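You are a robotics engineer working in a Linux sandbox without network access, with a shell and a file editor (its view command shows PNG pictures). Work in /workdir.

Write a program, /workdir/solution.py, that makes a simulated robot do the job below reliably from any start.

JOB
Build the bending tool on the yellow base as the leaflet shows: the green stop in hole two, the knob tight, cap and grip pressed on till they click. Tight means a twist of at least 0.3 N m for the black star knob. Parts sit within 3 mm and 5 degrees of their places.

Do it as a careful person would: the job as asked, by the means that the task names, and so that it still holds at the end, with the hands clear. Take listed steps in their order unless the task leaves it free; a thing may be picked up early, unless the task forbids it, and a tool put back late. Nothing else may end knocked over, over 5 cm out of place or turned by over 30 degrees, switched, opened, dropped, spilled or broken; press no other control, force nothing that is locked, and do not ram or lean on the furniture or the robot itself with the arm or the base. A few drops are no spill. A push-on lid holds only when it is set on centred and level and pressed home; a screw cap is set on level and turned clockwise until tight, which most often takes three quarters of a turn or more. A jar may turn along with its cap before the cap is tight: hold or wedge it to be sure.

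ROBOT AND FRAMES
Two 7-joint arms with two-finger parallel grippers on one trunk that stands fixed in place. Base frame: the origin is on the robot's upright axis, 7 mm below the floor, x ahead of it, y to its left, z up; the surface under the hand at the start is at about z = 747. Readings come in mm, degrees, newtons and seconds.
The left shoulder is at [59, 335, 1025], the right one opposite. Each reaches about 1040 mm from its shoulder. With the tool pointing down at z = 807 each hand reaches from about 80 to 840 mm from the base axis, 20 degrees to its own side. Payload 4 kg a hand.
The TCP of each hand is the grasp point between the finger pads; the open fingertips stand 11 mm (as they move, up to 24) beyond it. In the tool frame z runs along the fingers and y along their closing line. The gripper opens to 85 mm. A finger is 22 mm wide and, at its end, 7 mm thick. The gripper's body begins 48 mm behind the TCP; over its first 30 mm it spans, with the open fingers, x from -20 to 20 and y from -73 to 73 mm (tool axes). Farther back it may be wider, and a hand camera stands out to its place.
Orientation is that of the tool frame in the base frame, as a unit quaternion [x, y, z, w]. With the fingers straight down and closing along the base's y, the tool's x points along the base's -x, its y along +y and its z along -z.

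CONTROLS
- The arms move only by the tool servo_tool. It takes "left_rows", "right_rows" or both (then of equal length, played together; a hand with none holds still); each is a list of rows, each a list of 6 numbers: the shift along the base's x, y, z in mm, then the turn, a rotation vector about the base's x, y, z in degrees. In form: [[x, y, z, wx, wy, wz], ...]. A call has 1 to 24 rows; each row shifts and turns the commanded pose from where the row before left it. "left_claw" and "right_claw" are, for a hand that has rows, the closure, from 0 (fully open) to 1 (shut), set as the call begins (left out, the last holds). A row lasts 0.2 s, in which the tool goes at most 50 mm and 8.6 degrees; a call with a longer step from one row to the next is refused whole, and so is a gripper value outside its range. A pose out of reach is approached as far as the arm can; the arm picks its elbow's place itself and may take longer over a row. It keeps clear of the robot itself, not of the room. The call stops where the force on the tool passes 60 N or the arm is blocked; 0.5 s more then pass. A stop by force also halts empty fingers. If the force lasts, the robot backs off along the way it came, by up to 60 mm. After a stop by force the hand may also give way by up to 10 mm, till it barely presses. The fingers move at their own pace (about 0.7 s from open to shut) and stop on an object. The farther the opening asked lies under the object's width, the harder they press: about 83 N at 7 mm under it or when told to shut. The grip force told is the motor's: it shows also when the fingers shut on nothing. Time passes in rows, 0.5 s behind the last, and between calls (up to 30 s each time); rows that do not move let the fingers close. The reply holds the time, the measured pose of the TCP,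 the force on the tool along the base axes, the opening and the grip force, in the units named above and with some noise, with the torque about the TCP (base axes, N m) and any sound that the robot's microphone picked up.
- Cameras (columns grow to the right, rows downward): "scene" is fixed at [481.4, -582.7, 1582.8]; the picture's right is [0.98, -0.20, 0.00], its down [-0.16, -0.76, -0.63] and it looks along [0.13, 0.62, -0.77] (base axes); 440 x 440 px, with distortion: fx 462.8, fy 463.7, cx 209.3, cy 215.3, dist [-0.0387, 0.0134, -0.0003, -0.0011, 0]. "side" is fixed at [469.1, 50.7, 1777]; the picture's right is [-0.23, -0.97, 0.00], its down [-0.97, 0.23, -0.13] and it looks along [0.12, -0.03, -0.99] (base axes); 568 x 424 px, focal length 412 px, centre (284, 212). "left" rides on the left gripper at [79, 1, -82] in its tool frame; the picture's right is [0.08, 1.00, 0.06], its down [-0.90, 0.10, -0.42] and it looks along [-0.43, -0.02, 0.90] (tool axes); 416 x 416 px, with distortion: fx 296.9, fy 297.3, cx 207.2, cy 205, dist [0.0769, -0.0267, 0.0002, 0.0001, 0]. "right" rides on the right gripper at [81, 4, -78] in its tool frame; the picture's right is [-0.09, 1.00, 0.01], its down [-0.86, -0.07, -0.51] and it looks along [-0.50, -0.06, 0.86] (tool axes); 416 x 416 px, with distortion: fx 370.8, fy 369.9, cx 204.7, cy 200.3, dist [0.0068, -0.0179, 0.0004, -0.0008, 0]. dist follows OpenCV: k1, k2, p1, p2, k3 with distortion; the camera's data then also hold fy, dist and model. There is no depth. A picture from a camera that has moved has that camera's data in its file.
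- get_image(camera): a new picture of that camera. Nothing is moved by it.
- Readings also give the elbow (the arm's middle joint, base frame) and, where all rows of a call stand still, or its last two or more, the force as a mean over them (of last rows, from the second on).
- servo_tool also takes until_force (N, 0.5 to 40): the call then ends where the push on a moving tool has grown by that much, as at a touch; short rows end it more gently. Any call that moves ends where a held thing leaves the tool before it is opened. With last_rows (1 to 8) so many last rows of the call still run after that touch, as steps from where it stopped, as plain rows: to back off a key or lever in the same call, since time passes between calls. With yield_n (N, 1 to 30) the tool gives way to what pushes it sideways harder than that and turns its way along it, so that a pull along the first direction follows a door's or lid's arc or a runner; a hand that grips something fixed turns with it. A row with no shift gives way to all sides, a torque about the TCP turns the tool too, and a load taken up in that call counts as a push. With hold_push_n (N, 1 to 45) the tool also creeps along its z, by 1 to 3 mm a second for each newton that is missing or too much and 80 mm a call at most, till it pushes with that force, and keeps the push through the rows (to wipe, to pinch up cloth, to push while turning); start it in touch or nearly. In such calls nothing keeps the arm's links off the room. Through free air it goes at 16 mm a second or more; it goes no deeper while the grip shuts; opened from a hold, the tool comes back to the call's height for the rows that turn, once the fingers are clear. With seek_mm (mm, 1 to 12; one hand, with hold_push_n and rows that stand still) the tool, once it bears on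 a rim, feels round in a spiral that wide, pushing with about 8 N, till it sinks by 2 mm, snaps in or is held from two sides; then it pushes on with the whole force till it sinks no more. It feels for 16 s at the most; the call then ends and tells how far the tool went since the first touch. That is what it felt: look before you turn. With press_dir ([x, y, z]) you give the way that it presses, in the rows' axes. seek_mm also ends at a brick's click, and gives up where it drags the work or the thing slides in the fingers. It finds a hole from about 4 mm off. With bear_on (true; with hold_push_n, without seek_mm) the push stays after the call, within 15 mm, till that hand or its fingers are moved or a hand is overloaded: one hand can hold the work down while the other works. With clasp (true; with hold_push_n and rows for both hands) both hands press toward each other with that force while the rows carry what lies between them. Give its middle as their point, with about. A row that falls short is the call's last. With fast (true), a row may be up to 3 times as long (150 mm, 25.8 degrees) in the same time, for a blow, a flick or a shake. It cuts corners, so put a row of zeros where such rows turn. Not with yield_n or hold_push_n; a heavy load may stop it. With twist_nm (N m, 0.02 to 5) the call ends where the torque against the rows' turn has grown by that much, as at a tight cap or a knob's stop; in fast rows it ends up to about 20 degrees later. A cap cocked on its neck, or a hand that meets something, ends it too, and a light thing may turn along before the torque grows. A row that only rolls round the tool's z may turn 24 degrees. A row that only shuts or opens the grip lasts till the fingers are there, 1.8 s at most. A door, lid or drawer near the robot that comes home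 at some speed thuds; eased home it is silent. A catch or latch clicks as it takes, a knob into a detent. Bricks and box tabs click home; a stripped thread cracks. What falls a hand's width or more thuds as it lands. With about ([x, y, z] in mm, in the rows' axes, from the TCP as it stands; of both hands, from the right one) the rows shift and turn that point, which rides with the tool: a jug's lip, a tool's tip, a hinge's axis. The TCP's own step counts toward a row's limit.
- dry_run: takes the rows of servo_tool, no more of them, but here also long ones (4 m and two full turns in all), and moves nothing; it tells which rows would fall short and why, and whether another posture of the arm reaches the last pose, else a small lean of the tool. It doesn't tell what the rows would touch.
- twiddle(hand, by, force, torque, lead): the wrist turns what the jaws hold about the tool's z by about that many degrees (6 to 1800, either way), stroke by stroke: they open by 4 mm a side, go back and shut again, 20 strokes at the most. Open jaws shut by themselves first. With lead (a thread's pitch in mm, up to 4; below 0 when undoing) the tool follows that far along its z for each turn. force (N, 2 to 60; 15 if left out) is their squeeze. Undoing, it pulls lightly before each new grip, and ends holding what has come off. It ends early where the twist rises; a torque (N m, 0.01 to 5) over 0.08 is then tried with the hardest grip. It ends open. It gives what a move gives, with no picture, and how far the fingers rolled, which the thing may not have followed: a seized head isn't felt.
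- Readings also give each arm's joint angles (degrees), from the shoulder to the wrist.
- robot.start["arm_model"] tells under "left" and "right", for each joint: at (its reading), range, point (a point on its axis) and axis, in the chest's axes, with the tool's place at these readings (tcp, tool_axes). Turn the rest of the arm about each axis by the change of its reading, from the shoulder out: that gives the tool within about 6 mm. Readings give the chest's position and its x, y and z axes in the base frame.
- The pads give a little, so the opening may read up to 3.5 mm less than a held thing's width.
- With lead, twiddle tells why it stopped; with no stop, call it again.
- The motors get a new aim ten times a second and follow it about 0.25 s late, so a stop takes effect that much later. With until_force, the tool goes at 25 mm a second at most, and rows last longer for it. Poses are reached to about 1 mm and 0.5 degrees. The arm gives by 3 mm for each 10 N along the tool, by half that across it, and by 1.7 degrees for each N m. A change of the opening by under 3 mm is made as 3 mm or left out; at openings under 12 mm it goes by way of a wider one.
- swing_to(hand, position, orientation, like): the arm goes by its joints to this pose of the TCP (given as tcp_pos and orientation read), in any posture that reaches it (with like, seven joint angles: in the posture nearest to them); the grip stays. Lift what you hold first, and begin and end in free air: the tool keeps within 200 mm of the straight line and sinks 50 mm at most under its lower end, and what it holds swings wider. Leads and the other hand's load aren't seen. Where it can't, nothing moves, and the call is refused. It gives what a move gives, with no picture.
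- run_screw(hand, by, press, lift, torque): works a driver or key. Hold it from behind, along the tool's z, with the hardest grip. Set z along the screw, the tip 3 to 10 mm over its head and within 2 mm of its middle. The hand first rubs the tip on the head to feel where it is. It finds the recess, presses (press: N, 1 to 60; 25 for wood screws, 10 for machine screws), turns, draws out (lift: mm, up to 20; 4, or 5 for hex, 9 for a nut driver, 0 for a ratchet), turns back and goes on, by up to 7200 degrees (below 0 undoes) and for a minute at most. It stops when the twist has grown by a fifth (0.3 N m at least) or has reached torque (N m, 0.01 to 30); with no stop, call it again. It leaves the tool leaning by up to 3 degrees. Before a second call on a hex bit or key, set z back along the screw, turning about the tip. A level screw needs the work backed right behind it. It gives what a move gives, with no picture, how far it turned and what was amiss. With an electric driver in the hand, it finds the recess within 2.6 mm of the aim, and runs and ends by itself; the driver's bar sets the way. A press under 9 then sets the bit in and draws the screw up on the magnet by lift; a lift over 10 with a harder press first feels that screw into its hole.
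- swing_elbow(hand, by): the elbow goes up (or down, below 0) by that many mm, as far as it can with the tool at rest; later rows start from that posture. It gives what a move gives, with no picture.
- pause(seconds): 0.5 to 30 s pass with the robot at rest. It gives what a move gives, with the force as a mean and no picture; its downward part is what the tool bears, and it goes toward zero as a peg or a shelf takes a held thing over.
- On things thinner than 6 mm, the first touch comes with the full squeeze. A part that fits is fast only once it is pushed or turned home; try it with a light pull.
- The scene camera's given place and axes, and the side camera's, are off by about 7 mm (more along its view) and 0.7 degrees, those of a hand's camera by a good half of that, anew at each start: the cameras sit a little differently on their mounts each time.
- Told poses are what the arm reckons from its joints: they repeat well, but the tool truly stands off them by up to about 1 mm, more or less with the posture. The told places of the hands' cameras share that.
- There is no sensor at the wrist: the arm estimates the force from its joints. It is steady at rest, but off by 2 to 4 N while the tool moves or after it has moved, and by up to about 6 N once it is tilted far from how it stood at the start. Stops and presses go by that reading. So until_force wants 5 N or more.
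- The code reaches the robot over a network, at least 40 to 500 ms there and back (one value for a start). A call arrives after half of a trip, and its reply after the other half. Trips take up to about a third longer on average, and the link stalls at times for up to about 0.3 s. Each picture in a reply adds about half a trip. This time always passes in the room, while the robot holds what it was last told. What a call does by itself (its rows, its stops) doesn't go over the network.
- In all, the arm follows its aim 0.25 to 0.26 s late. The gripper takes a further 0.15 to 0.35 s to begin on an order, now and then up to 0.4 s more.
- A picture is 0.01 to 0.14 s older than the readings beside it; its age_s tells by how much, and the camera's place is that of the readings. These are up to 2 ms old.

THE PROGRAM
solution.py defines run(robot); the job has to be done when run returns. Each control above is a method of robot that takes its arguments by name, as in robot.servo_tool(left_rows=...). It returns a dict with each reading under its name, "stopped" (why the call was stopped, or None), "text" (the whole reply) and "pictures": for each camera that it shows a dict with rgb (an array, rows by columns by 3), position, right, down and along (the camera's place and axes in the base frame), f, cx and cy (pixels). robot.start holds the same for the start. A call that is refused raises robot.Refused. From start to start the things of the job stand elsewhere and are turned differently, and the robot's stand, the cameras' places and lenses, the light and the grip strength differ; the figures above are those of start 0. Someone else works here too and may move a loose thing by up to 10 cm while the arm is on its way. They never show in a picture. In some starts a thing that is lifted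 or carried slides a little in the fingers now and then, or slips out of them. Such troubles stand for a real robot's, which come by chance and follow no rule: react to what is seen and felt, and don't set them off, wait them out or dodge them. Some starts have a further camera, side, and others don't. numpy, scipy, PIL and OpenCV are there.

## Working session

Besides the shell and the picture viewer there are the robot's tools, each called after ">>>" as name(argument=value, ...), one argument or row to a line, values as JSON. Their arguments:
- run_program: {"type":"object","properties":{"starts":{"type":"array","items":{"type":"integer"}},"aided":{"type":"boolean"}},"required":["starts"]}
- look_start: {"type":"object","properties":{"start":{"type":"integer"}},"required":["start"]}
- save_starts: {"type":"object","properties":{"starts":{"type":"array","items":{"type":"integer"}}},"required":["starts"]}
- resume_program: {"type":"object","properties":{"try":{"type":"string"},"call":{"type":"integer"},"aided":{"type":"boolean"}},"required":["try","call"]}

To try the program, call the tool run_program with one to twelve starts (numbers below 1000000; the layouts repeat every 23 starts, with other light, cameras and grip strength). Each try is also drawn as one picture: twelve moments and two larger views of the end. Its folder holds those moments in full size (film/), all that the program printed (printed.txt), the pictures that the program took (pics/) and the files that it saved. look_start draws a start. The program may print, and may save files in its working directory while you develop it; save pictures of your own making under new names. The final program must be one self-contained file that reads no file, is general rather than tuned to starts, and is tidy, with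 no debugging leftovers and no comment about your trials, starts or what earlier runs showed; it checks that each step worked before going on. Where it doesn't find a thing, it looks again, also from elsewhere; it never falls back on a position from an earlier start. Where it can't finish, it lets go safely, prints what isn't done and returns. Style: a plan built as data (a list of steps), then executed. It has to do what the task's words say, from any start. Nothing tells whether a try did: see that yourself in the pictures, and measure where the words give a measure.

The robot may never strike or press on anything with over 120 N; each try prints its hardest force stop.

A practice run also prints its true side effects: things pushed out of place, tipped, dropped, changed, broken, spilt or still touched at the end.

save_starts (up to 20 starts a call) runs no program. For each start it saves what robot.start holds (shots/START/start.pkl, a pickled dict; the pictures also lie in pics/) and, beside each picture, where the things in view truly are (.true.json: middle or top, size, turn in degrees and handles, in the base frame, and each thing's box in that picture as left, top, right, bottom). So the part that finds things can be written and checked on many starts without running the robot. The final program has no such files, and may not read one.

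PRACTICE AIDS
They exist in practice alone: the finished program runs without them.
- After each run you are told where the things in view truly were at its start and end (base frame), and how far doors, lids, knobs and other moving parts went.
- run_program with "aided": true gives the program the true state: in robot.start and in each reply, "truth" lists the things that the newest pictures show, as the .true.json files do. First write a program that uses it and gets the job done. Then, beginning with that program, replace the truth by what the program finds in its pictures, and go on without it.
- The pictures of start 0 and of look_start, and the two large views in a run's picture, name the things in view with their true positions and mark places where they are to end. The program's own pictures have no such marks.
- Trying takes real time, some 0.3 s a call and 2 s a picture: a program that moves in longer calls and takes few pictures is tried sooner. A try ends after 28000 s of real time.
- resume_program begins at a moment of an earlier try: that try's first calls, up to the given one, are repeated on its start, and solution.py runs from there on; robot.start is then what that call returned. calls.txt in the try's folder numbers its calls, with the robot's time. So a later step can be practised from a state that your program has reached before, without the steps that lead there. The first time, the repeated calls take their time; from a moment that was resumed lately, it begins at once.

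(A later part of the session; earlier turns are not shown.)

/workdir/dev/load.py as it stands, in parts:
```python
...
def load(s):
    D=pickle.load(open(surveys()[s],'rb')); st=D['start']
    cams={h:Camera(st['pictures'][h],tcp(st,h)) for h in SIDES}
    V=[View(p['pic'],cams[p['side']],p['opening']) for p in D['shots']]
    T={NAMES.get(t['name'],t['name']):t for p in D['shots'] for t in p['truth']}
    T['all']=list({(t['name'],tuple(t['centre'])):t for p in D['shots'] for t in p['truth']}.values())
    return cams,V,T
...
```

```bash
cd /workdir && cat dev/kept.py dev/see.py dev/t4.py dev/load.py dev/common.py; cut -c1-220 runs/023_start5/log.txt | sed -n '/fit knob/,$p' | head -50
```

```text
exec(open('/workdir/dev/common.py').read())
def body(t): return t and Body(t[0],Pose(t[1],t[2]),t[3])
def kept(run):
    D=pickle.load(open(glob.glob(f'/workdir/runs/{run}/kept.pkl')[0],'rb'))
    for k in D['kept']: k['pics']=D['pics']
    return D['kept']
def views_of(k):
    cams={}
    for s,c in k['cams'].items():
        cam=cams[s]=Camera.__new__(Camera); cam.told=Pose(c[0],c[1]); cam.mount=Pose(c[2],c[3]); cam.casts=[c[4]]*50
    return [View(dict(k['pics'][n],rgb=cv2.imdecode(k['pics'][n]['png'],1)),cams[s],o) for n,s,o in k['views']]
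def things_of(k): return {t[0]:body(t) for t in k['things']}
# see.py run regex [pad|full] [size] [cols]: overlays for the kept views whose tag matches
exec(open('/workdir/dev/kept.py').read())
import re
a=sys.argv+[None]*4; ims=[]
for run in a[1].split(','):
  for k in kept(run):
    if re.search(a[2],f"{k['tag']}@{k['call']}"):
        for v in views_of(k):
            b=body(k['body']); ims.append(label(draw([b] if b else list(things_of(k).values()),v,int(a[4] or 300),None if a[3]=='full' or not b else int(a[3] or 25)),f"{run[-2:]} {k['tag']}@{k['call']}"))
show(ims,int(a[5] or 6))
exec(open('/workdir/dev/load.py').read())
exec(open('/workdir/dev/tail.py').read())
for s in [int(a) for a in sys.argv[1:]]:
    f=f'/workdir/dev/things{s}.pkl'
    if not os.path.exists(f):
        cams,V,T,b=loadcal(s); L=find_leaflet(V[:18],b); F=find_things(USUAL_WAYS,V,b,[b,L]); bs=[b,L,*F.values()]
        pickle.dump(([plain(x) for x in bs],(edginess(V[:18], b.pose.p[2]) > 0.3) & ~ndimage.binary_dilation(cells_under(bs), iterations=12)),open(f,'wb'))
    th,cl=pickle.load(open(f,'rb'))
    j=Job.__new__(Job); j.things={n:Body(n,Pose(p,R),k) for n,p,R,k in th}; j.done=[]; j.shunned=[]; j.clutter=cl
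    j.locate=lambda n:None
    def pick(n,t): j.things[n]=j.things[n].at(t.target)
    j.pick=pick; j.put_down=lambda t:None; out=[]; t00=time.time()
    for step in PLAN:
        if step.part=='lever': j.make_way()
        j.set_aside(step); t0=time.time(); t=j.plan_fitting(step,j.things[step.part]); t1=time.time()-t0
        out.append(f'{step.part} {t.side[:1]} {t.cost:.1f}/{angle_between((t.target@t.hold).axis,-UP) if t.side else 0:.0f}')
        if t.cost>2.2: print(s,step.part,describe(t,j.things[step.part]),f'{t1:.1f}s')
        j.things[step.part]=j.seated(step); j.done.append(step.part)
        if step.part=='knob':
            p=plan_stroke(j.room('knob'),j.seated(step,8.3),[]); out.append(f'(stroke {p[0][0]} {len(p[1])} {angle_between(p[1][0].axis,-UP):.0f})')
    print(s,' | '.join(out),f'{time.time()-t00:.0f}s',flush=True)
exec(open('/workdir/dev/common.py').read())
import os
def surveys(): return {int(f.split('start')[1].split('/')[0]):f for f in sorted(glob.glob('/workdir/runs/*/survey.pkl'))}
def load(s):
    D=pickle.load(open(surveys()[s],'rb')); st=D['start']
    cams={h:Camera(st['pictures'][h],tcp(st,h)) for h in SIDES}
    V=[View(p['pic'],cams[p['side']],p['opening']) for p in D['shots']]
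    T={NAMES.get(t['name'],t['name']):t for p in D['shots'] for t in p['truth']}
    T['all']=list({(t['name'],tuple(t['centre'])):t for p in D['shots'] for t in p['truth']}.values())
    return cams,V,T
def loadcal(s):
    cams,V,T=load(s); c=pickle.load(open(f'/workdir/dev/cal{s}.pkl','rb'))
    for h in cams: cams[h].mount=Pose(*c[h])
    for v in V: v.mask_fingers()
    return cams,V,T,Body('base',Pose(*c['base']),c['scale'])
def savecal(s,cams,b): pickle.dump(dict(base=(b.pose.p,b.pose.R),scale=b.scale,**{h:(c.mount.p,c.mount.R) for h,c in cams.items()}),open(f'/workdir/dev/cal{s}.pkl','wb'))
def ortho(V,pose,w,h,k):
    g=np.stack(np.meshgrid(np.arange(-w/2,w/2,1/k),-np.arange(-h/2,h/2,1/k)),-1); P=pose(np.concatenate([g,g[...,:1]*0],-1)); num=0; den=1e-6
    for v in V:
        uv=v.project(P).astype(np.float32); c=v.read(v.clear,uv)[...,None]*(unit(v.pose.p-P)[...,2:]**8); num=num+c*cv2.remap(v.rgb,uv[...,0],uv[...,1],1); den=den+c
    return np.clip(num/den,0,255).astype(np.uint8)
import glob,pickle,sys,time
for f in sorted(glob.glob('/workdir/src/*.py')): exec(compile(open(f).read(),f,'exec'))
np.set_printoptions(precision=2,suppress=True,linewidth=200)
NAMES={'bar stop':'stop','thrust ring':'ring','bending lever':'lever','forming die':'die','thick washer':'washer','roller pin':'pin','steel roller':'roller','black star knob':'knob','pin cap':'cap','lever grip':'grip'}
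def tcp(st,h): return Pose(st[h+'_tcp_pos'],Rotation.from_quat(st[h+'_orientation']).as_matrix())
def draw(bodies,v,size=330,pad=8,gamma=.7):
    if not isinstance(bodies,list): bodies=[bodies]
    uvs=[v.project(b.edges(v.pose.p)[0]) for b in bodies]
    if pad is None: c=v.size/2; k=size/v.size[0]
    else: uv=np.clip(np.vstack(uvs),0,416); c=(uv.max(0)+uv.min(0))/2; k=size/(np.ptp(uv,axis=0).max()+2*pad)
    M=np.array([[k,0,size/2-k*c[0]],[0,k,size/2-k*c[1]]]); im=cv2.warpAffine((255*(v.rgb/255.)**gamma).astype(np.uint8),M,(size,size),flags=cv2.INTER_CUBIC)
    for uv,col in zip(uvs,itertools.cycle([(255,0,255),(0,255,255),(0,255,0)])):
        for q,ok in zip((uv-c)*k+size/2,v.read(v.clear,uv)): cv2.circle(im,tuple(int(x) for x in np.clip(np.rint(q),-9999,9999)),0 if pad is None else 1,col if ok else (90,90,255),-1)
    return im
def show(ims,cols,f='/workdir/pics/m.png'):
    ims=ims+[ims[0]*0]*(-len(ims)%cols)
    cv2.imwrite(f,np.vstack([np.hstack(ims[i:i+cols]) for i in range(0,len(ims),cols)])[...,::-1])
def label(im,t):
    im=np.ascontiguousarray(im); cv2.putText(im,t,(3,14),0,.45,(0,0,0),3); cv2.putText(im,t,(3,14),0,.45,(255,255,255),1); return im
def corr(c):
    d=c.mount@c.told.inv(); return np.r_[d.p,turn_vector(d.R)]
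[479 962s] fit knob right cost 0.38 pick yaw -20 slant 12 [674.  27.  61. -56.] place [647.  33. 831.] yaw 36 slant 12 [646.  17.  59.  -4.]
[484 973s]    track 45 [-0.02 -0.19  0.  ] -0.13 0.74
[487 978s]    track 15 [0.05 0.09 0.  ] 0.04 0.70
[491 985s]    shut -0.12 39.10 38.40 90.6 [-0.42 -0.38  0.  ] 0.62
[491 985s]    load-plan [-0.21 -0.    0.36] [-0.08  0.01  0.08]
[491 985s]    hold 0.10 [-0.26  0.07 -0.06] [ 0.   -2.07 -0.  ] 0.68 39.10 err [-0.1 -0.4 -0.5] tilt 0
[494 993s]    hold 0.11 [-0.23  0.09 -0.1 ] [ 0.   -1.91 -0.  ] 0.70 39.10 err [ 0.1 -0.4 -0.2] tilt 0
[497 997s]    hold 0.19 [-0.21 -0.07 -0.22] [ 0.   -1.77 -0.  ] 0.72 39.10 err [-0.2 -0.5  0.2] tilt 0
[497 997s]    sight [ 0.11 -0.35  0.69] 0.77 0.95
[500 1001s]    hold 0.19 [-0.23 -0.07 -0.21] [ 0.   -1.88 -0.  ] 0.73 39.10 err [-0.5 -0.3 -0.5] tilt 0
[500 1001s]    sight [-0.07 -0.28  0.72] 0.76 0.93
[503 1007s]    poke 0 -1.17 [-0.16 -0.01 -1.17] [-0.2 -1.3  0.9]
[506 1016s]    stroke left 31 36.37 0.23
[531 1062s]    twist 30 0.10 [ 0.52  0.92 -0.65] 39.10 [-0.3  4.   5.5]
[544 1092s]    twist 30 -0.13 [ 1.92  1.82 -4.55] 39.10 [1.1 4.  5.6]
[557 1122s]    twist 30 -0.03 [ 3.82  3.32 -9.15] 38.80 [6.4 8.2 5.4]
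[570 1154s]    twist 30 -0.11 [  8.42   9.02 -13.65] 38.10 [18.8 13.8  3.4]
[574 1166s] SETBACK the fingers did not close on the knob
[583 1184s] locate knob [646.88  33.85 827.91] [-0.23  0.74 -2.34] 0.40 [0.25] err [-0.2  0.8 -0.6] tilt 0
[583 1184s] fit knob left cost 0.12 pick yaw -27 slant 12 [612.  19.  53.  12.] place [647.  33. 831.] yaw -84 slant 12 [644.   5.  63. -57.]
[588 1194s]    track 45 [ 0.17 -0.46  0.  ] -10.96 0.35
[591 1198s]    track 15 [-0.3   0.19 -0.  ] -7.75 0.33
[595 1205s]    shut -0.67 40.50 38.40 89.6 [ 0.07 -0.26  0.  ] 0.63
[595 1205s]    load-plan [-0.05 -0.08 -0.05] [-1.13  0.    6.71]
[595 1205s]    hold 0.12 [-0.15  0.22 -0.07] [ 0.03 -2.19 -0.08] 0.72 40.50 err [-0.2  0.3 -0.6] tilt 0
[596 1211s] !! stopped stopped in row 22 (left hand): the arm was blocked; the commanded pose is now the measured one
[597 1218s] !! stopped stopped in row 24 (left hand): the arm was blocked; the commanded pose is now the measured one
[597 1218s] SETBACK the left hand was stopped (stopped in row 24 (left hand): the arm was blocked; the commanded pose is now the measured one)
[599 1222s] !! stopped stopped in row 7 (left hand): the arm was blocked; the commanded pose is now the measured one
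[600 1227s] !! stopped stopped in row 17 (left hand): the arm was blocked; the commanded pose is now the measured one
[601 1233s] !! stopped stopped in row 24 (left hand): the arm was blocked; the commanded pose is now the measured one
[601 1233s] Traceback (most recent call last):
  File "solution.py", line 1465, in run
    job.carry_out(step)
    ~~~~~~~~~~~~~^^^^^^
  File "solution.py", line 1425, in carry_out
    self.pick(step.part, transfer)
    ~~~~~~~~~^^^^^^^^^^^^^^^^^^^^^
  File "solution.py", line 1221, in pick
    hand.lift(HOVER, 4.6)
    ~~~~~~~~~^^^^^^^^^^^^
  File "solution.py", line 642, in lift
    self.go(self.aim.shifted(height * UP), pace)
    ~~~~~~~^^^^^^^^^^^^^^^^^^^^^^^^^^^^^^^^^^^^^
  File "solution.py", line 628, in go
    if not self.move(goal, pace, **options):
           ~~~~~~~~~^^^^^^^^^^^^^^^^^^^^^^^
  File "solution.py", line 621, in move
    return self.move(goal, pace / 3, **options)
           ~~~~~~~~~^^^^^^^^^^^^^^^^^^^^^^^^^^^
```

```bash
cd /workdir && cut -c1-200 runs/023_start1/log.txt | grep -v "track\|load-plan" | head -60; python - <<'E'
import json,glob,collections
C=collections.defaultdict(list)
for d in glob.glob('/workdir/shots/*'):
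    seen={}
    for f in glob.glob(d+'/**/*.true.json',recursive=True):
        J=json.load(open(f)); J=J if isinstance(J,list) else J.get('things',J)
        for t in J: seen[(t['name'],str(t.get('centre') or t.get('top')))]=t
    for (n,_),t in seen.items(): C[n].append(t)
for n,l in C.items(): print(n,len(l),sorted(set(str(t.get('tilt')) for t in l)),l[0].get('size'))
E
```

```text
[88 144s] base [651.21  53.77 736.09] -78.37 0.99 base 0.00 leaflet 0.00 cap 0.77 lever 0.76 stop 0.75 rest 0.72 die 0.71 grip 0.68 ring 0.66 holder 0.65 washer 0.64 knob 0.64 roller 0.61 stand 0.56 p
[96 192s] locate ring [706.3  328.73 743.5 ] [-0.75 -0.12 -0.76] 0.71 [0.82] err [ 0.3 -0.3 -0.5] tilt 0
[96 192s] fit ring left cost 1.29 pick yaw -122 slant 36 [571.  67.  55. -60.] place [651.  54. 756.] yaw 87 slant 36 [610.  27.  51.  78.]
[108 211s]    shut 0.05 34.80 35.67 97.5 [-0.17  1.62  0.  ] 0.49
[108 211s]    hold 0.14 [0.01 0.11 0.12] [ 0.   -0.66 -0.  ] 0.54 34.80 err [ 0.3  2.7 -0.5] tilt 0
[109 213s] !! stopped stopped in row 5 (left hand): the held thing left the tool; the commanded pose is now the measured one
[109 213s] SETBACK the left hand was stopped (stopped in row 5 (left hand): the held thing left the tool; the commanded pose is now the measured one)
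[118 231s] locate ring [708.96 330.06 763.4 ] [ 2.27 -1.13 -2.91] 0.26 [0.32] err [ 3.   1.1 19.4] tilt 0
[140 273s] locate ring [705.88 328.92 743.31] [-0.11  0.01 -0.18] 0.76 [0.82] err [-0.1 -0.1 -0.7] tilt 0
[140 273s] fit ring left cost 1.55 pick yaw 36 slant 36 [508.  86.  40. 119.] place [651.  54. 756.] yaw -78 slant 36 [562.  34.  35. -97.]
[152 293s]    shut -0.46 35.20 35.67 92.0 [ 1.21 -0.87  0.  ] 0.55
[152 293s]    hold 0.38 [-0.18  0.02  0.2 ] [-0.    1.46  0.01] 0.63 35.20 err [-0.1 -0.2 -0.7] tilt 0
[155 301s]    hold 0.68 [ 0.08 -0.07 -0.28] [ 0.01 -4.39 -0.02] 0.65 34.50 err [ 0.3 -0.4 -0.3] tilt 0
[158 307s]    hold 0.42 [-0.05  0.93  0.69] [ 0.01 -8.54 -0.04] 0.62 34.50 err [-0.2 -0.6  0.3] tilt 1
[158 307s]    sight [-0.41  0.44  0.17] 0.76 0.64
[161 311s]    hold 0.18 [-0.11 -0.32 -0.19] [-0.    2.19  0.01] 0.59 34.50 err [0.  1.1 1.2] tilt 9
[161 311s]    sight [-0.45  0.62  0.16] 0.80 0.48
[163 318s]    poke 0 48.23 [ 0.11  1.05 48.23] [ 0.2 -2.2 -0.3]
[166 321s]    poke 1 48.13 [-0.09  1.15 48.13] [-2.6  0.5 -0.3]
[169 325s]    poke 2 48.33 [-0.19  1.35 48.33] [-2.5 -0.2 -0.7]
[172 329s]    poke 3 48.53 [-0.19  1.25 48.53] [-0.7 -1.9 -2.8]
[175 333s]    poke 4 48.03 [-0.29  1.15 48.03] [ 0.5  1.5 -2.8]
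[178 338s]    poke 5 48.33 [ 0.21  1.15 48.33] [-0.9  3.3 -3.1]
[181 342s]    poke 6 48.53 [ 0.11  1.45 48.53] [-0.9  0.9 -2.1]
[184 346s]    poke 7 48.33 [-0.19  1.35 48.33] [-0.4 -0.3 -0.9]
[187 350s]    poke 8 48.43 [-0.09  1.25 48.43] [-2.4 -2.5 -2.2]
[190 355s]    poke 9 48.23 [ 0.01  1.05 48.23] [-0.4 -2.1 -2.3]
[193 359s]    poke 10 47.93 [-0.29  1.15 47.93] [ 1.1 -1.6 -0.6]
[196 363s]    poke 11 48.03 [-0.39  0.95 48.03] [ 1.4 -0.8 -2.7]
[199 367s]    poke 12 48.23 [-0.49  1.15 48.23] [ 0.1  2.1 -1.8]
[202 371s]    poke 13 48.13 [-0.19  1.15 48.13] [-1.3  1.9 -1.8]
[205 376s]    poke 14 48.13 [-0.29  1.15 48.13] [-0.2  3.1 -2.6]
[208 380s]    poke 15 48.13 [-0.19  1.25 48.13] [ 2.4 -0.4 -2.1]
[211 384s]    poke 16 48.13 [ 0.01  1.35 48.13] [ 2.1 -4.4 -0.3]
[214 388s]    poke 17 48.03 [-0.59  1.05 48.03] [ 2.1 -4.  -1.7]
[217 393s]    poke 18 48.13 [-0.29  1.25 48.13] [ 1.8 -2.5 -1.6]
[220 397s]    poke 19 48.03 [-0.49  1.05 48.03] [ 2.3 -2.2 -1.8]
[223 401s]    poke 20 47.93 [-0.59  1.15 47.93] [ 3.5 -1.1 -1.3]
[226 405s]    poke 21 47.93 [-0.49  1.25 47.93] [ 2.8 -0.9 -1.4]
[229 410s]    poke 22 47.83 [ 0.01  1.25 47.83] [ 1.   0.7 -0.8]
[232 414s]    poke 23 47.63 [-0.09  1.05 47.63] [ 0.1 -0.6 -1.2]
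[235 418s]    poke 24 47.63 [ 0.01  1.05 47.63] [ 1.2 -3.1 -1.2]
[238 422s]    poke 25 48.03 [ 0.11  1.45 48.03] [-1.8  0.2 -1.7]
[241 426s]    poke 26 47.93 [ 0.11  1.45 47.93] [-3.3 -1.  -1. ]
[241 426s] SETBACK the ring would not go down onto its seat
[258 469s] locate ring [ 672.97 -248.04  735.86] [ 0.91 -0.06 -3.43] 0.78 [0.83] err [-0.  -0.  -0.2] tilt 0
[258 469s] fit ring right cost 1.38 pick yaw 111 slant 36 [607.  57.  67.  52.] place [651.  54. 756.] yaw 147 slant 36 [657.  57.  67.  71.]
[270 489s]    shut -0.17 35.20 35.67 97.8 [ 0.73 -0.62  0.  ] 0.48
[270 489s]    hold 0.12 [ 0.12 -0.21  0.1 ] [ 0.   -1.52 -0.01] 0.58 35.20 err [ 1.  -1.6  0.1] tilt 0
[273 496s]    hold 0.12 [ 0.13 -0.24 -0.13] [ 0.   -1.73 -0.01] 0.74 35.20 err [ 0.8 -2.1  0.2] tilt 0
[276 502s]    hold 0.14 [ 0.27 -0.05 -0.1 ] [ 0.   -1.63 -0.01] 0.68 35.20 err [ 1.8 -1.4  0.2] tilt 0
[276 502s]    sight [-0.51  0.1   0.37] 0.67 0.79
[279 506s]    hold 0.14 [ 0.28 -0.05 -0.1 ] [ 0.   -1.69 -0.01] 0.70 35.20 err [ 1.9 -1.3 -0.1] tilt 0
[279 506s]    sight [-0.34  0.26  0.18] 0.68 0.85
[283 518s]    poke 0 -0.20 [ 1.46 -1.38 -0.2 ] [ 2.9 -0.2  1.3]
[292 533s] seated ring [-0.23 -0.32 -0.41] 0.00 0.67 err [ 1.  -0.6 -0.5] tilt 0
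[299 544s] locate roller [515.23  56.27 735.71] [ 0.32 -0.22 -0.07] 0.69 [0.74] err [ 0.2 -0.7 -0.4] tilt 0
[306 554s] locate grip [565.21 -89.04 749.34] [ 0.02 -0.08 -0.06] 0.63 [0.48] err [ 0.5 -0.5  0.3] tilt 90
[317 575s] locate lever [755.86 -98.02 737.6 ] [ 0.26 -0.32 -0.25] 0.80 [0.8] err [ 0.5 -1.   0.3] tilt 5
[317 575s] fit lever right cost 0.36 pick yaw 20 slant 15 [584.  25.  38. -16.] place [651.  54. 764.] yaw 102 slant 10 [677.   6.  68.  75.]
bar stop 33 ['0'] [29.0, 29.0, 71.0]
thrust ring 33 ['0'] [38.0, 38.0, 8.0]
bending lever 33 ['0', '1', '16', '2', '5', '6', '7'] [219.0, 46.0, 65.0]
forming die 33 ['0'] [52.0, 52.0, 25.0]
thick washer 33 ['0'] [36.0, 36.0, 6.0]
roller pin 33 ['0'] [23.0, 23.0, 49.0]
steel roller 33 ['0'] [33.0, 33.0, 21.0]
black star knob 33 ['0'] [44.0, 39.0, 25.0]
pin cap 33 ['0'] [23.0, 23.0, 15.0]
lever grip 33 ['90'] [27.0, 27.0, 75.0]
pin holder 30 ['0'] [88.0, 234.0, 18.0]
plain baluster 46 ['0'] [12.0, 12.0, 172.0]
twisted baluster 23 ['0'] [15.0, 15.0, 172.0]
bar stand 16 ['0'] [76.0, 170.0, 30.0]
lever rest 11 ['0', '180'] [125.0, 48.0, 17.0]
```

```bash
cd /workdir && cut -c1-200 runs/023_start1/log.txt | grep -v "track\|load-plan" | sed -n '61,125p'; grep -h "hold" runs/023_start{5,9}/log.txt | awk '{ if ($4>0.6) print }' | cut -c1-200
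```

```text
[329 595s]    shut -0.34 37.50 37.24 97.5 [-0.07  0.    0.  ] 0.65
[329 595s]    hold 0.23 [-0.12 -0.05  0.24] [-0.    0.73  0.  ] 0.68 37.50 err [ 0.2 -0.6  0.3] tilt 5
[332 603s]    hold 0.27 [-0.16 -0.02  0.27] [-0.07  0.85  0.09] 0.72 37.50 err [ 0.4 -0.6  0.4] tilt 5
[335 608s]    hold 0.24 [-0.05 -0.16  0.2 ] [-0.08  0.78  0.1 ] 0.76 37.50 err [ 0.7 -0.1 -0.1] tilt 0
[335 608s]    sight [0.03 0.02 0.39] 0.74 0.92
[338 611s]    hold 0.23 [-0.04 -0.15  0.18] [-0.08  0.79  0.1 ] 0.76 37.50 err [ 0.1  0.2 -0.1] tilt 1
[338 611s]    sight [ 0.12 -0.34  0.29] 0.76 0.90
[342 624s]    poke 0 -0.93 [ 0.16  0.1  -0.93] [-2.4 -0.4 -0.4]
[351 641s]    lever 0.38 0.73
[351 641s] seated lever [-0.03  0.03  0.54] 1.58 0.74 err [ 0.5 -0.4  0.1] tilt 1
[359 657s] locate die [597.79 422.01 736.09] [-0.69 -0.17  0.08] 0.64 [0.74] err [ 0.8  0.  -0. ] tilt 0
[359 657s] fit die left cost 0.14 pick yaw 64 slant 0 [548.  21.  47.  71.] place [651.  54. 786.] yaw 27 slant 0 [662.  16.  69.  60.]
[371 679s]    shut -0.26 48.00 49.54 94.7 [ 0.06 -0.68  0.  ] 0.48
[371 679s]    hold 0.11 [0.07 0.06 0.18] [ 0.   -1.51 -0.01] 0.59 48.00 err [ 0.2 -0.3 -0. ] tilt 0
[374 687s]    hold 0.14 [0.09 0.04 0.21] [ 0.   -1.41 -0.01] 0.60 48.00 err [ 0.9 -0.7  0.2] tilt 0
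[377 693s]    hold 0.05 [ 0.06 -0.01  0.08] [ 0.  -0.9 -0. ] 0.57 48.00 err [ 0.5 -0.2 -0.1] tilt 0
[377 693s]    sight [-0.03 -0.08  0.06] 0.74 0.97
[380 697s]    hold 0.02 [0.07 0.01 0.04] [ 0.   -1.03 -0.  ] 0.57 48.00 err [ 0.7 -0.4  0.4] tilt 0
[380 697s]    sight [0.2  0.16 0.14] 0.75 0.97
[382 704s]    poke 0 1.08 [-0.46 -0.09  1.08] [-4.2  0.2 -3.1]
[391 719s]    lever 0.27 0.69
[391 719s] seated die [-0.2  -0.17  0.59] 0.00 0.65 err [ 0.  -0.4  0.1] tilt 1
[398 731s] locate washer [540.43 277.17 743.81] [-0.56  0.24  0.02] 0.75 [0.83] err [ 0.4  0.2 -0.2] tilt 0
[398 731s] fit washer left cost 0.13 pick yaw -5 slant 0 [488.  24.  40.  22.] place [651.  54. 809.] yaw 27 slant 0 [666.  16.  72.  60.]
[410 751s]    shut 0.29 33.20 33.68 97.9 [ 0.16 -0.02  0.  ] 0.62
[410 751s]    hold 0.15 [-0.12 -0.02 -0.22] [ 0.   -1.2  -0.01] 0.65 33.20 err [ 0.5 -0.1 -0.2] tilt 0
[413 758s]    hold 0.21 [ 0.   -0.17  0.19] [-0.    0.25  0.  ] 0.59 33.20 err [-0.2 -0.  -0.4] tilt 0
[416 764s]    hold 0.35 [-0.1  -0.22 -0.46] [ 0.   -1.91 -0.01] 0.63 33.20 err [ 0.2 -0.6  0. ] tilt 1
[416 764s]    sight [ 0.15 -0.12  0.2 ] 0.74 0.95
[419 767s]    hold 0.33 [-0.13 -0.12 -0.49] [ 0.   -1.78 -0.01] 0.63 33.20 err [-0.5 -0.5 -0.3] tilt 0
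[419 767s]    sight [ 0.09 -0.16  0.  ] 0.76 0.93
[421 772s]    poke 0 17.67 [-0.2   0.13 17.67] [-0.8 -0.8 -1. ]
[424 776s]    poke 1 18.97 [ 0.6  -0.17 18.97] [-1.7  1.2  0.1]
[427 780s]    poke 2 16.77 [-0.3   0.13 16.77] [ 0.8  1.  -1.8]
[431 786s]    poke 3 0.67 [-1.1   0.23  1.27] [ 0.9 -0.5 -0.5]
[440 801s]    lever 0.30 0.66
[440 801s] seated washer [0.34 0.08 0.5 ] 0.00 0.70 err [ 0.6 -0.2 -0.1] tilt 1
[448 820s] locate knob [ 490.49 -104.51  735.65] [0.02 0.14 0.08] 0.79 [0.75] err [ 0.5 -0.5 -0.5] tilt 0
[448 820s] fit knob left cost 0.09 pick yaw -27 slant 0 [618.  18.  58.  30.] place [651.  54. 824.] yaw 42 slant 0 [671.  15.  75.  74.]
[461 847s]    shut -0.28 37.20 36.66 93.4 [-0.03  0.1  -0.  ] 0.55
[461 847s]    hold 0.36 [ 0.45 -0.13  0.46] [-0.01  4.48  0.02] 0.46 37.20 err [ 0.5 -0.9 -0. ] tilt 0
[464 854s]    hold 3.00 [-0.54  0.39  4.56] [ 0.01 -3.44 -0.01] 0.50 37.20 err [ 0.2 -0.  -5.1] tilt 0
[467 859s]    hold 0.29 [ 0.2  -0.06 -0.44] [-0.    2.56  0.01] 0.63 37.20 err [-0.3 -0.5  0.4] tilt 4
[467 859s]    sight [ 0.14 -0.01  0.52] 0.79 0.98
[470 863s]    hold 0.23 [ 0.13 -0.03 -0.36] [-0.    1.74  0.01] 0.65 37.20 err [ 0.4 -0.5  0.1] tilt 3
[470 863s]    sight [0.23 0.18 0.42] 0.78 0.97
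[472 867s]    poke 0 1.80 [-0.74 -0.14  1.8 ] [0.4 4.  0.8]
[474 871s]    stroke left 31 41.57 0.30
[499 910s]    twist 30 -0.04 [ 0.08  0.59 -0.38] 37.20 [-4.8  4.4  5.6]
[512 938s]    twist 30 -0.11 [ 0.58  0.69 -5.08] 37.20 [-4.5  4.6  3.5]
[525 966s]    twist 30 -0.13 [ 1.18  1.29 -9.78] 37.20 [-0.1  4.3  4.6]
[538 994s]    twist 30 -0.11 [  2.58   2.39 -13.18] 37.20 [2.8 8.3 2. ]
[551 1022s]    twist 30 -0.16 [  5.08   4.89 -17.78] 36.50 [10.2  5.  -0.7]
[564 1055s]    twist 30 -0.18 [  9.28  11.39 -21.88] 35.20 [18.9 20.   4.3]
[577 1083s]    twist 30 -0.15 [  0.78   0.69 -22.18] 36.50 [-0.2  2.1  4. ]
[590 1110s]    twist 30 -0.11 [  1.18   1.39 -25.98] 36.50 [-0.2  5.4  4.6]
[603 1138s]    twist 30 -0.05 [  2.18   1.89 -26.98] 36.50 [3.4 6.3 1.8]
[607 1150s] SETBACK the fingers did not close on the knob
[616 1166s] locate knob [650.73  54.01 819.48] [ 0.18  0.16 -6.31] 0.65 [0.68] err [-0.2 -0.  -0.6] tilt 0
[616 1166s] fit knob left cost 0.11 pick yaw -18 slant 12 [608.  21.  53.  21.] place [651.  54. 824.] yaw -18 slant 12 [607.  21.  53.  21.]
[628 1187s]    shut -0.42 37.20 36.66 97.8 [ 0.16 -0.22  0.  ] 0.64
[628 1187s]    hold 0.02 [-0.17  0.06  0.05] [ 0.   -1.45 -0.01] 0.68 37.20 err [-0.1 -0.3 -0.6] tilt 0
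[629 1193s] !! stopped stopped in row 22 (left hand): the arm was blocked; the commanded pose is now the measured one
[630 1199s] !! stopped stopped in row 24 (left hand): the arm was blocked; the commanded pose is now the measured one
[630 1199s] SETBACK the left hand was stopped (stopped in row 24 (left hand): the arm was blocked; the commanded pose is now the measured one)
[88 161s] base [647.21  33.37 739.06] -83.53 1.04 base 0.00 leaflet 0.00 lever 0.74 die 0.73 cap 0.72 ring 0.72 stop 0.71 holder 0.66 grip 0.65 knob 0.65 stand 0.60 washer 0.59 rest 0.46 roller 0.42 p
[109 238s]    hold 1.65 [-0.29 -0.02 -0.2 ] [  0.   -13.42  -0.  ] 0.66 37.10 err [ 0.2 -0.6  0.1] tilt 0
[112 247s]    hold 1.40 [-0.28 -0.04 -0.17] [  0.   -11.56  -0.  ] 0.64 37.10 err [ 0.3 -1.1  0.5] tilt 0
[225 466s]    hold 0.71 [ 0.88  0.02 -1.68] [-0.25 -1.73  0.33] 0.56 12.20 err [-1.   0.4 -0.4] tilt 0
[90 145s] base [613.28 186.38 744.61] -84.95 0.99 base 0.00 leaflet 0.00 rest 0.69 stop 0.66 cap 0.66 lever 0.66 ring 0.64 stand 0.61 grip 0.61 die 0.60 knob 0.59 holder 0.59 roller 0.58 washer 0.51 p
```

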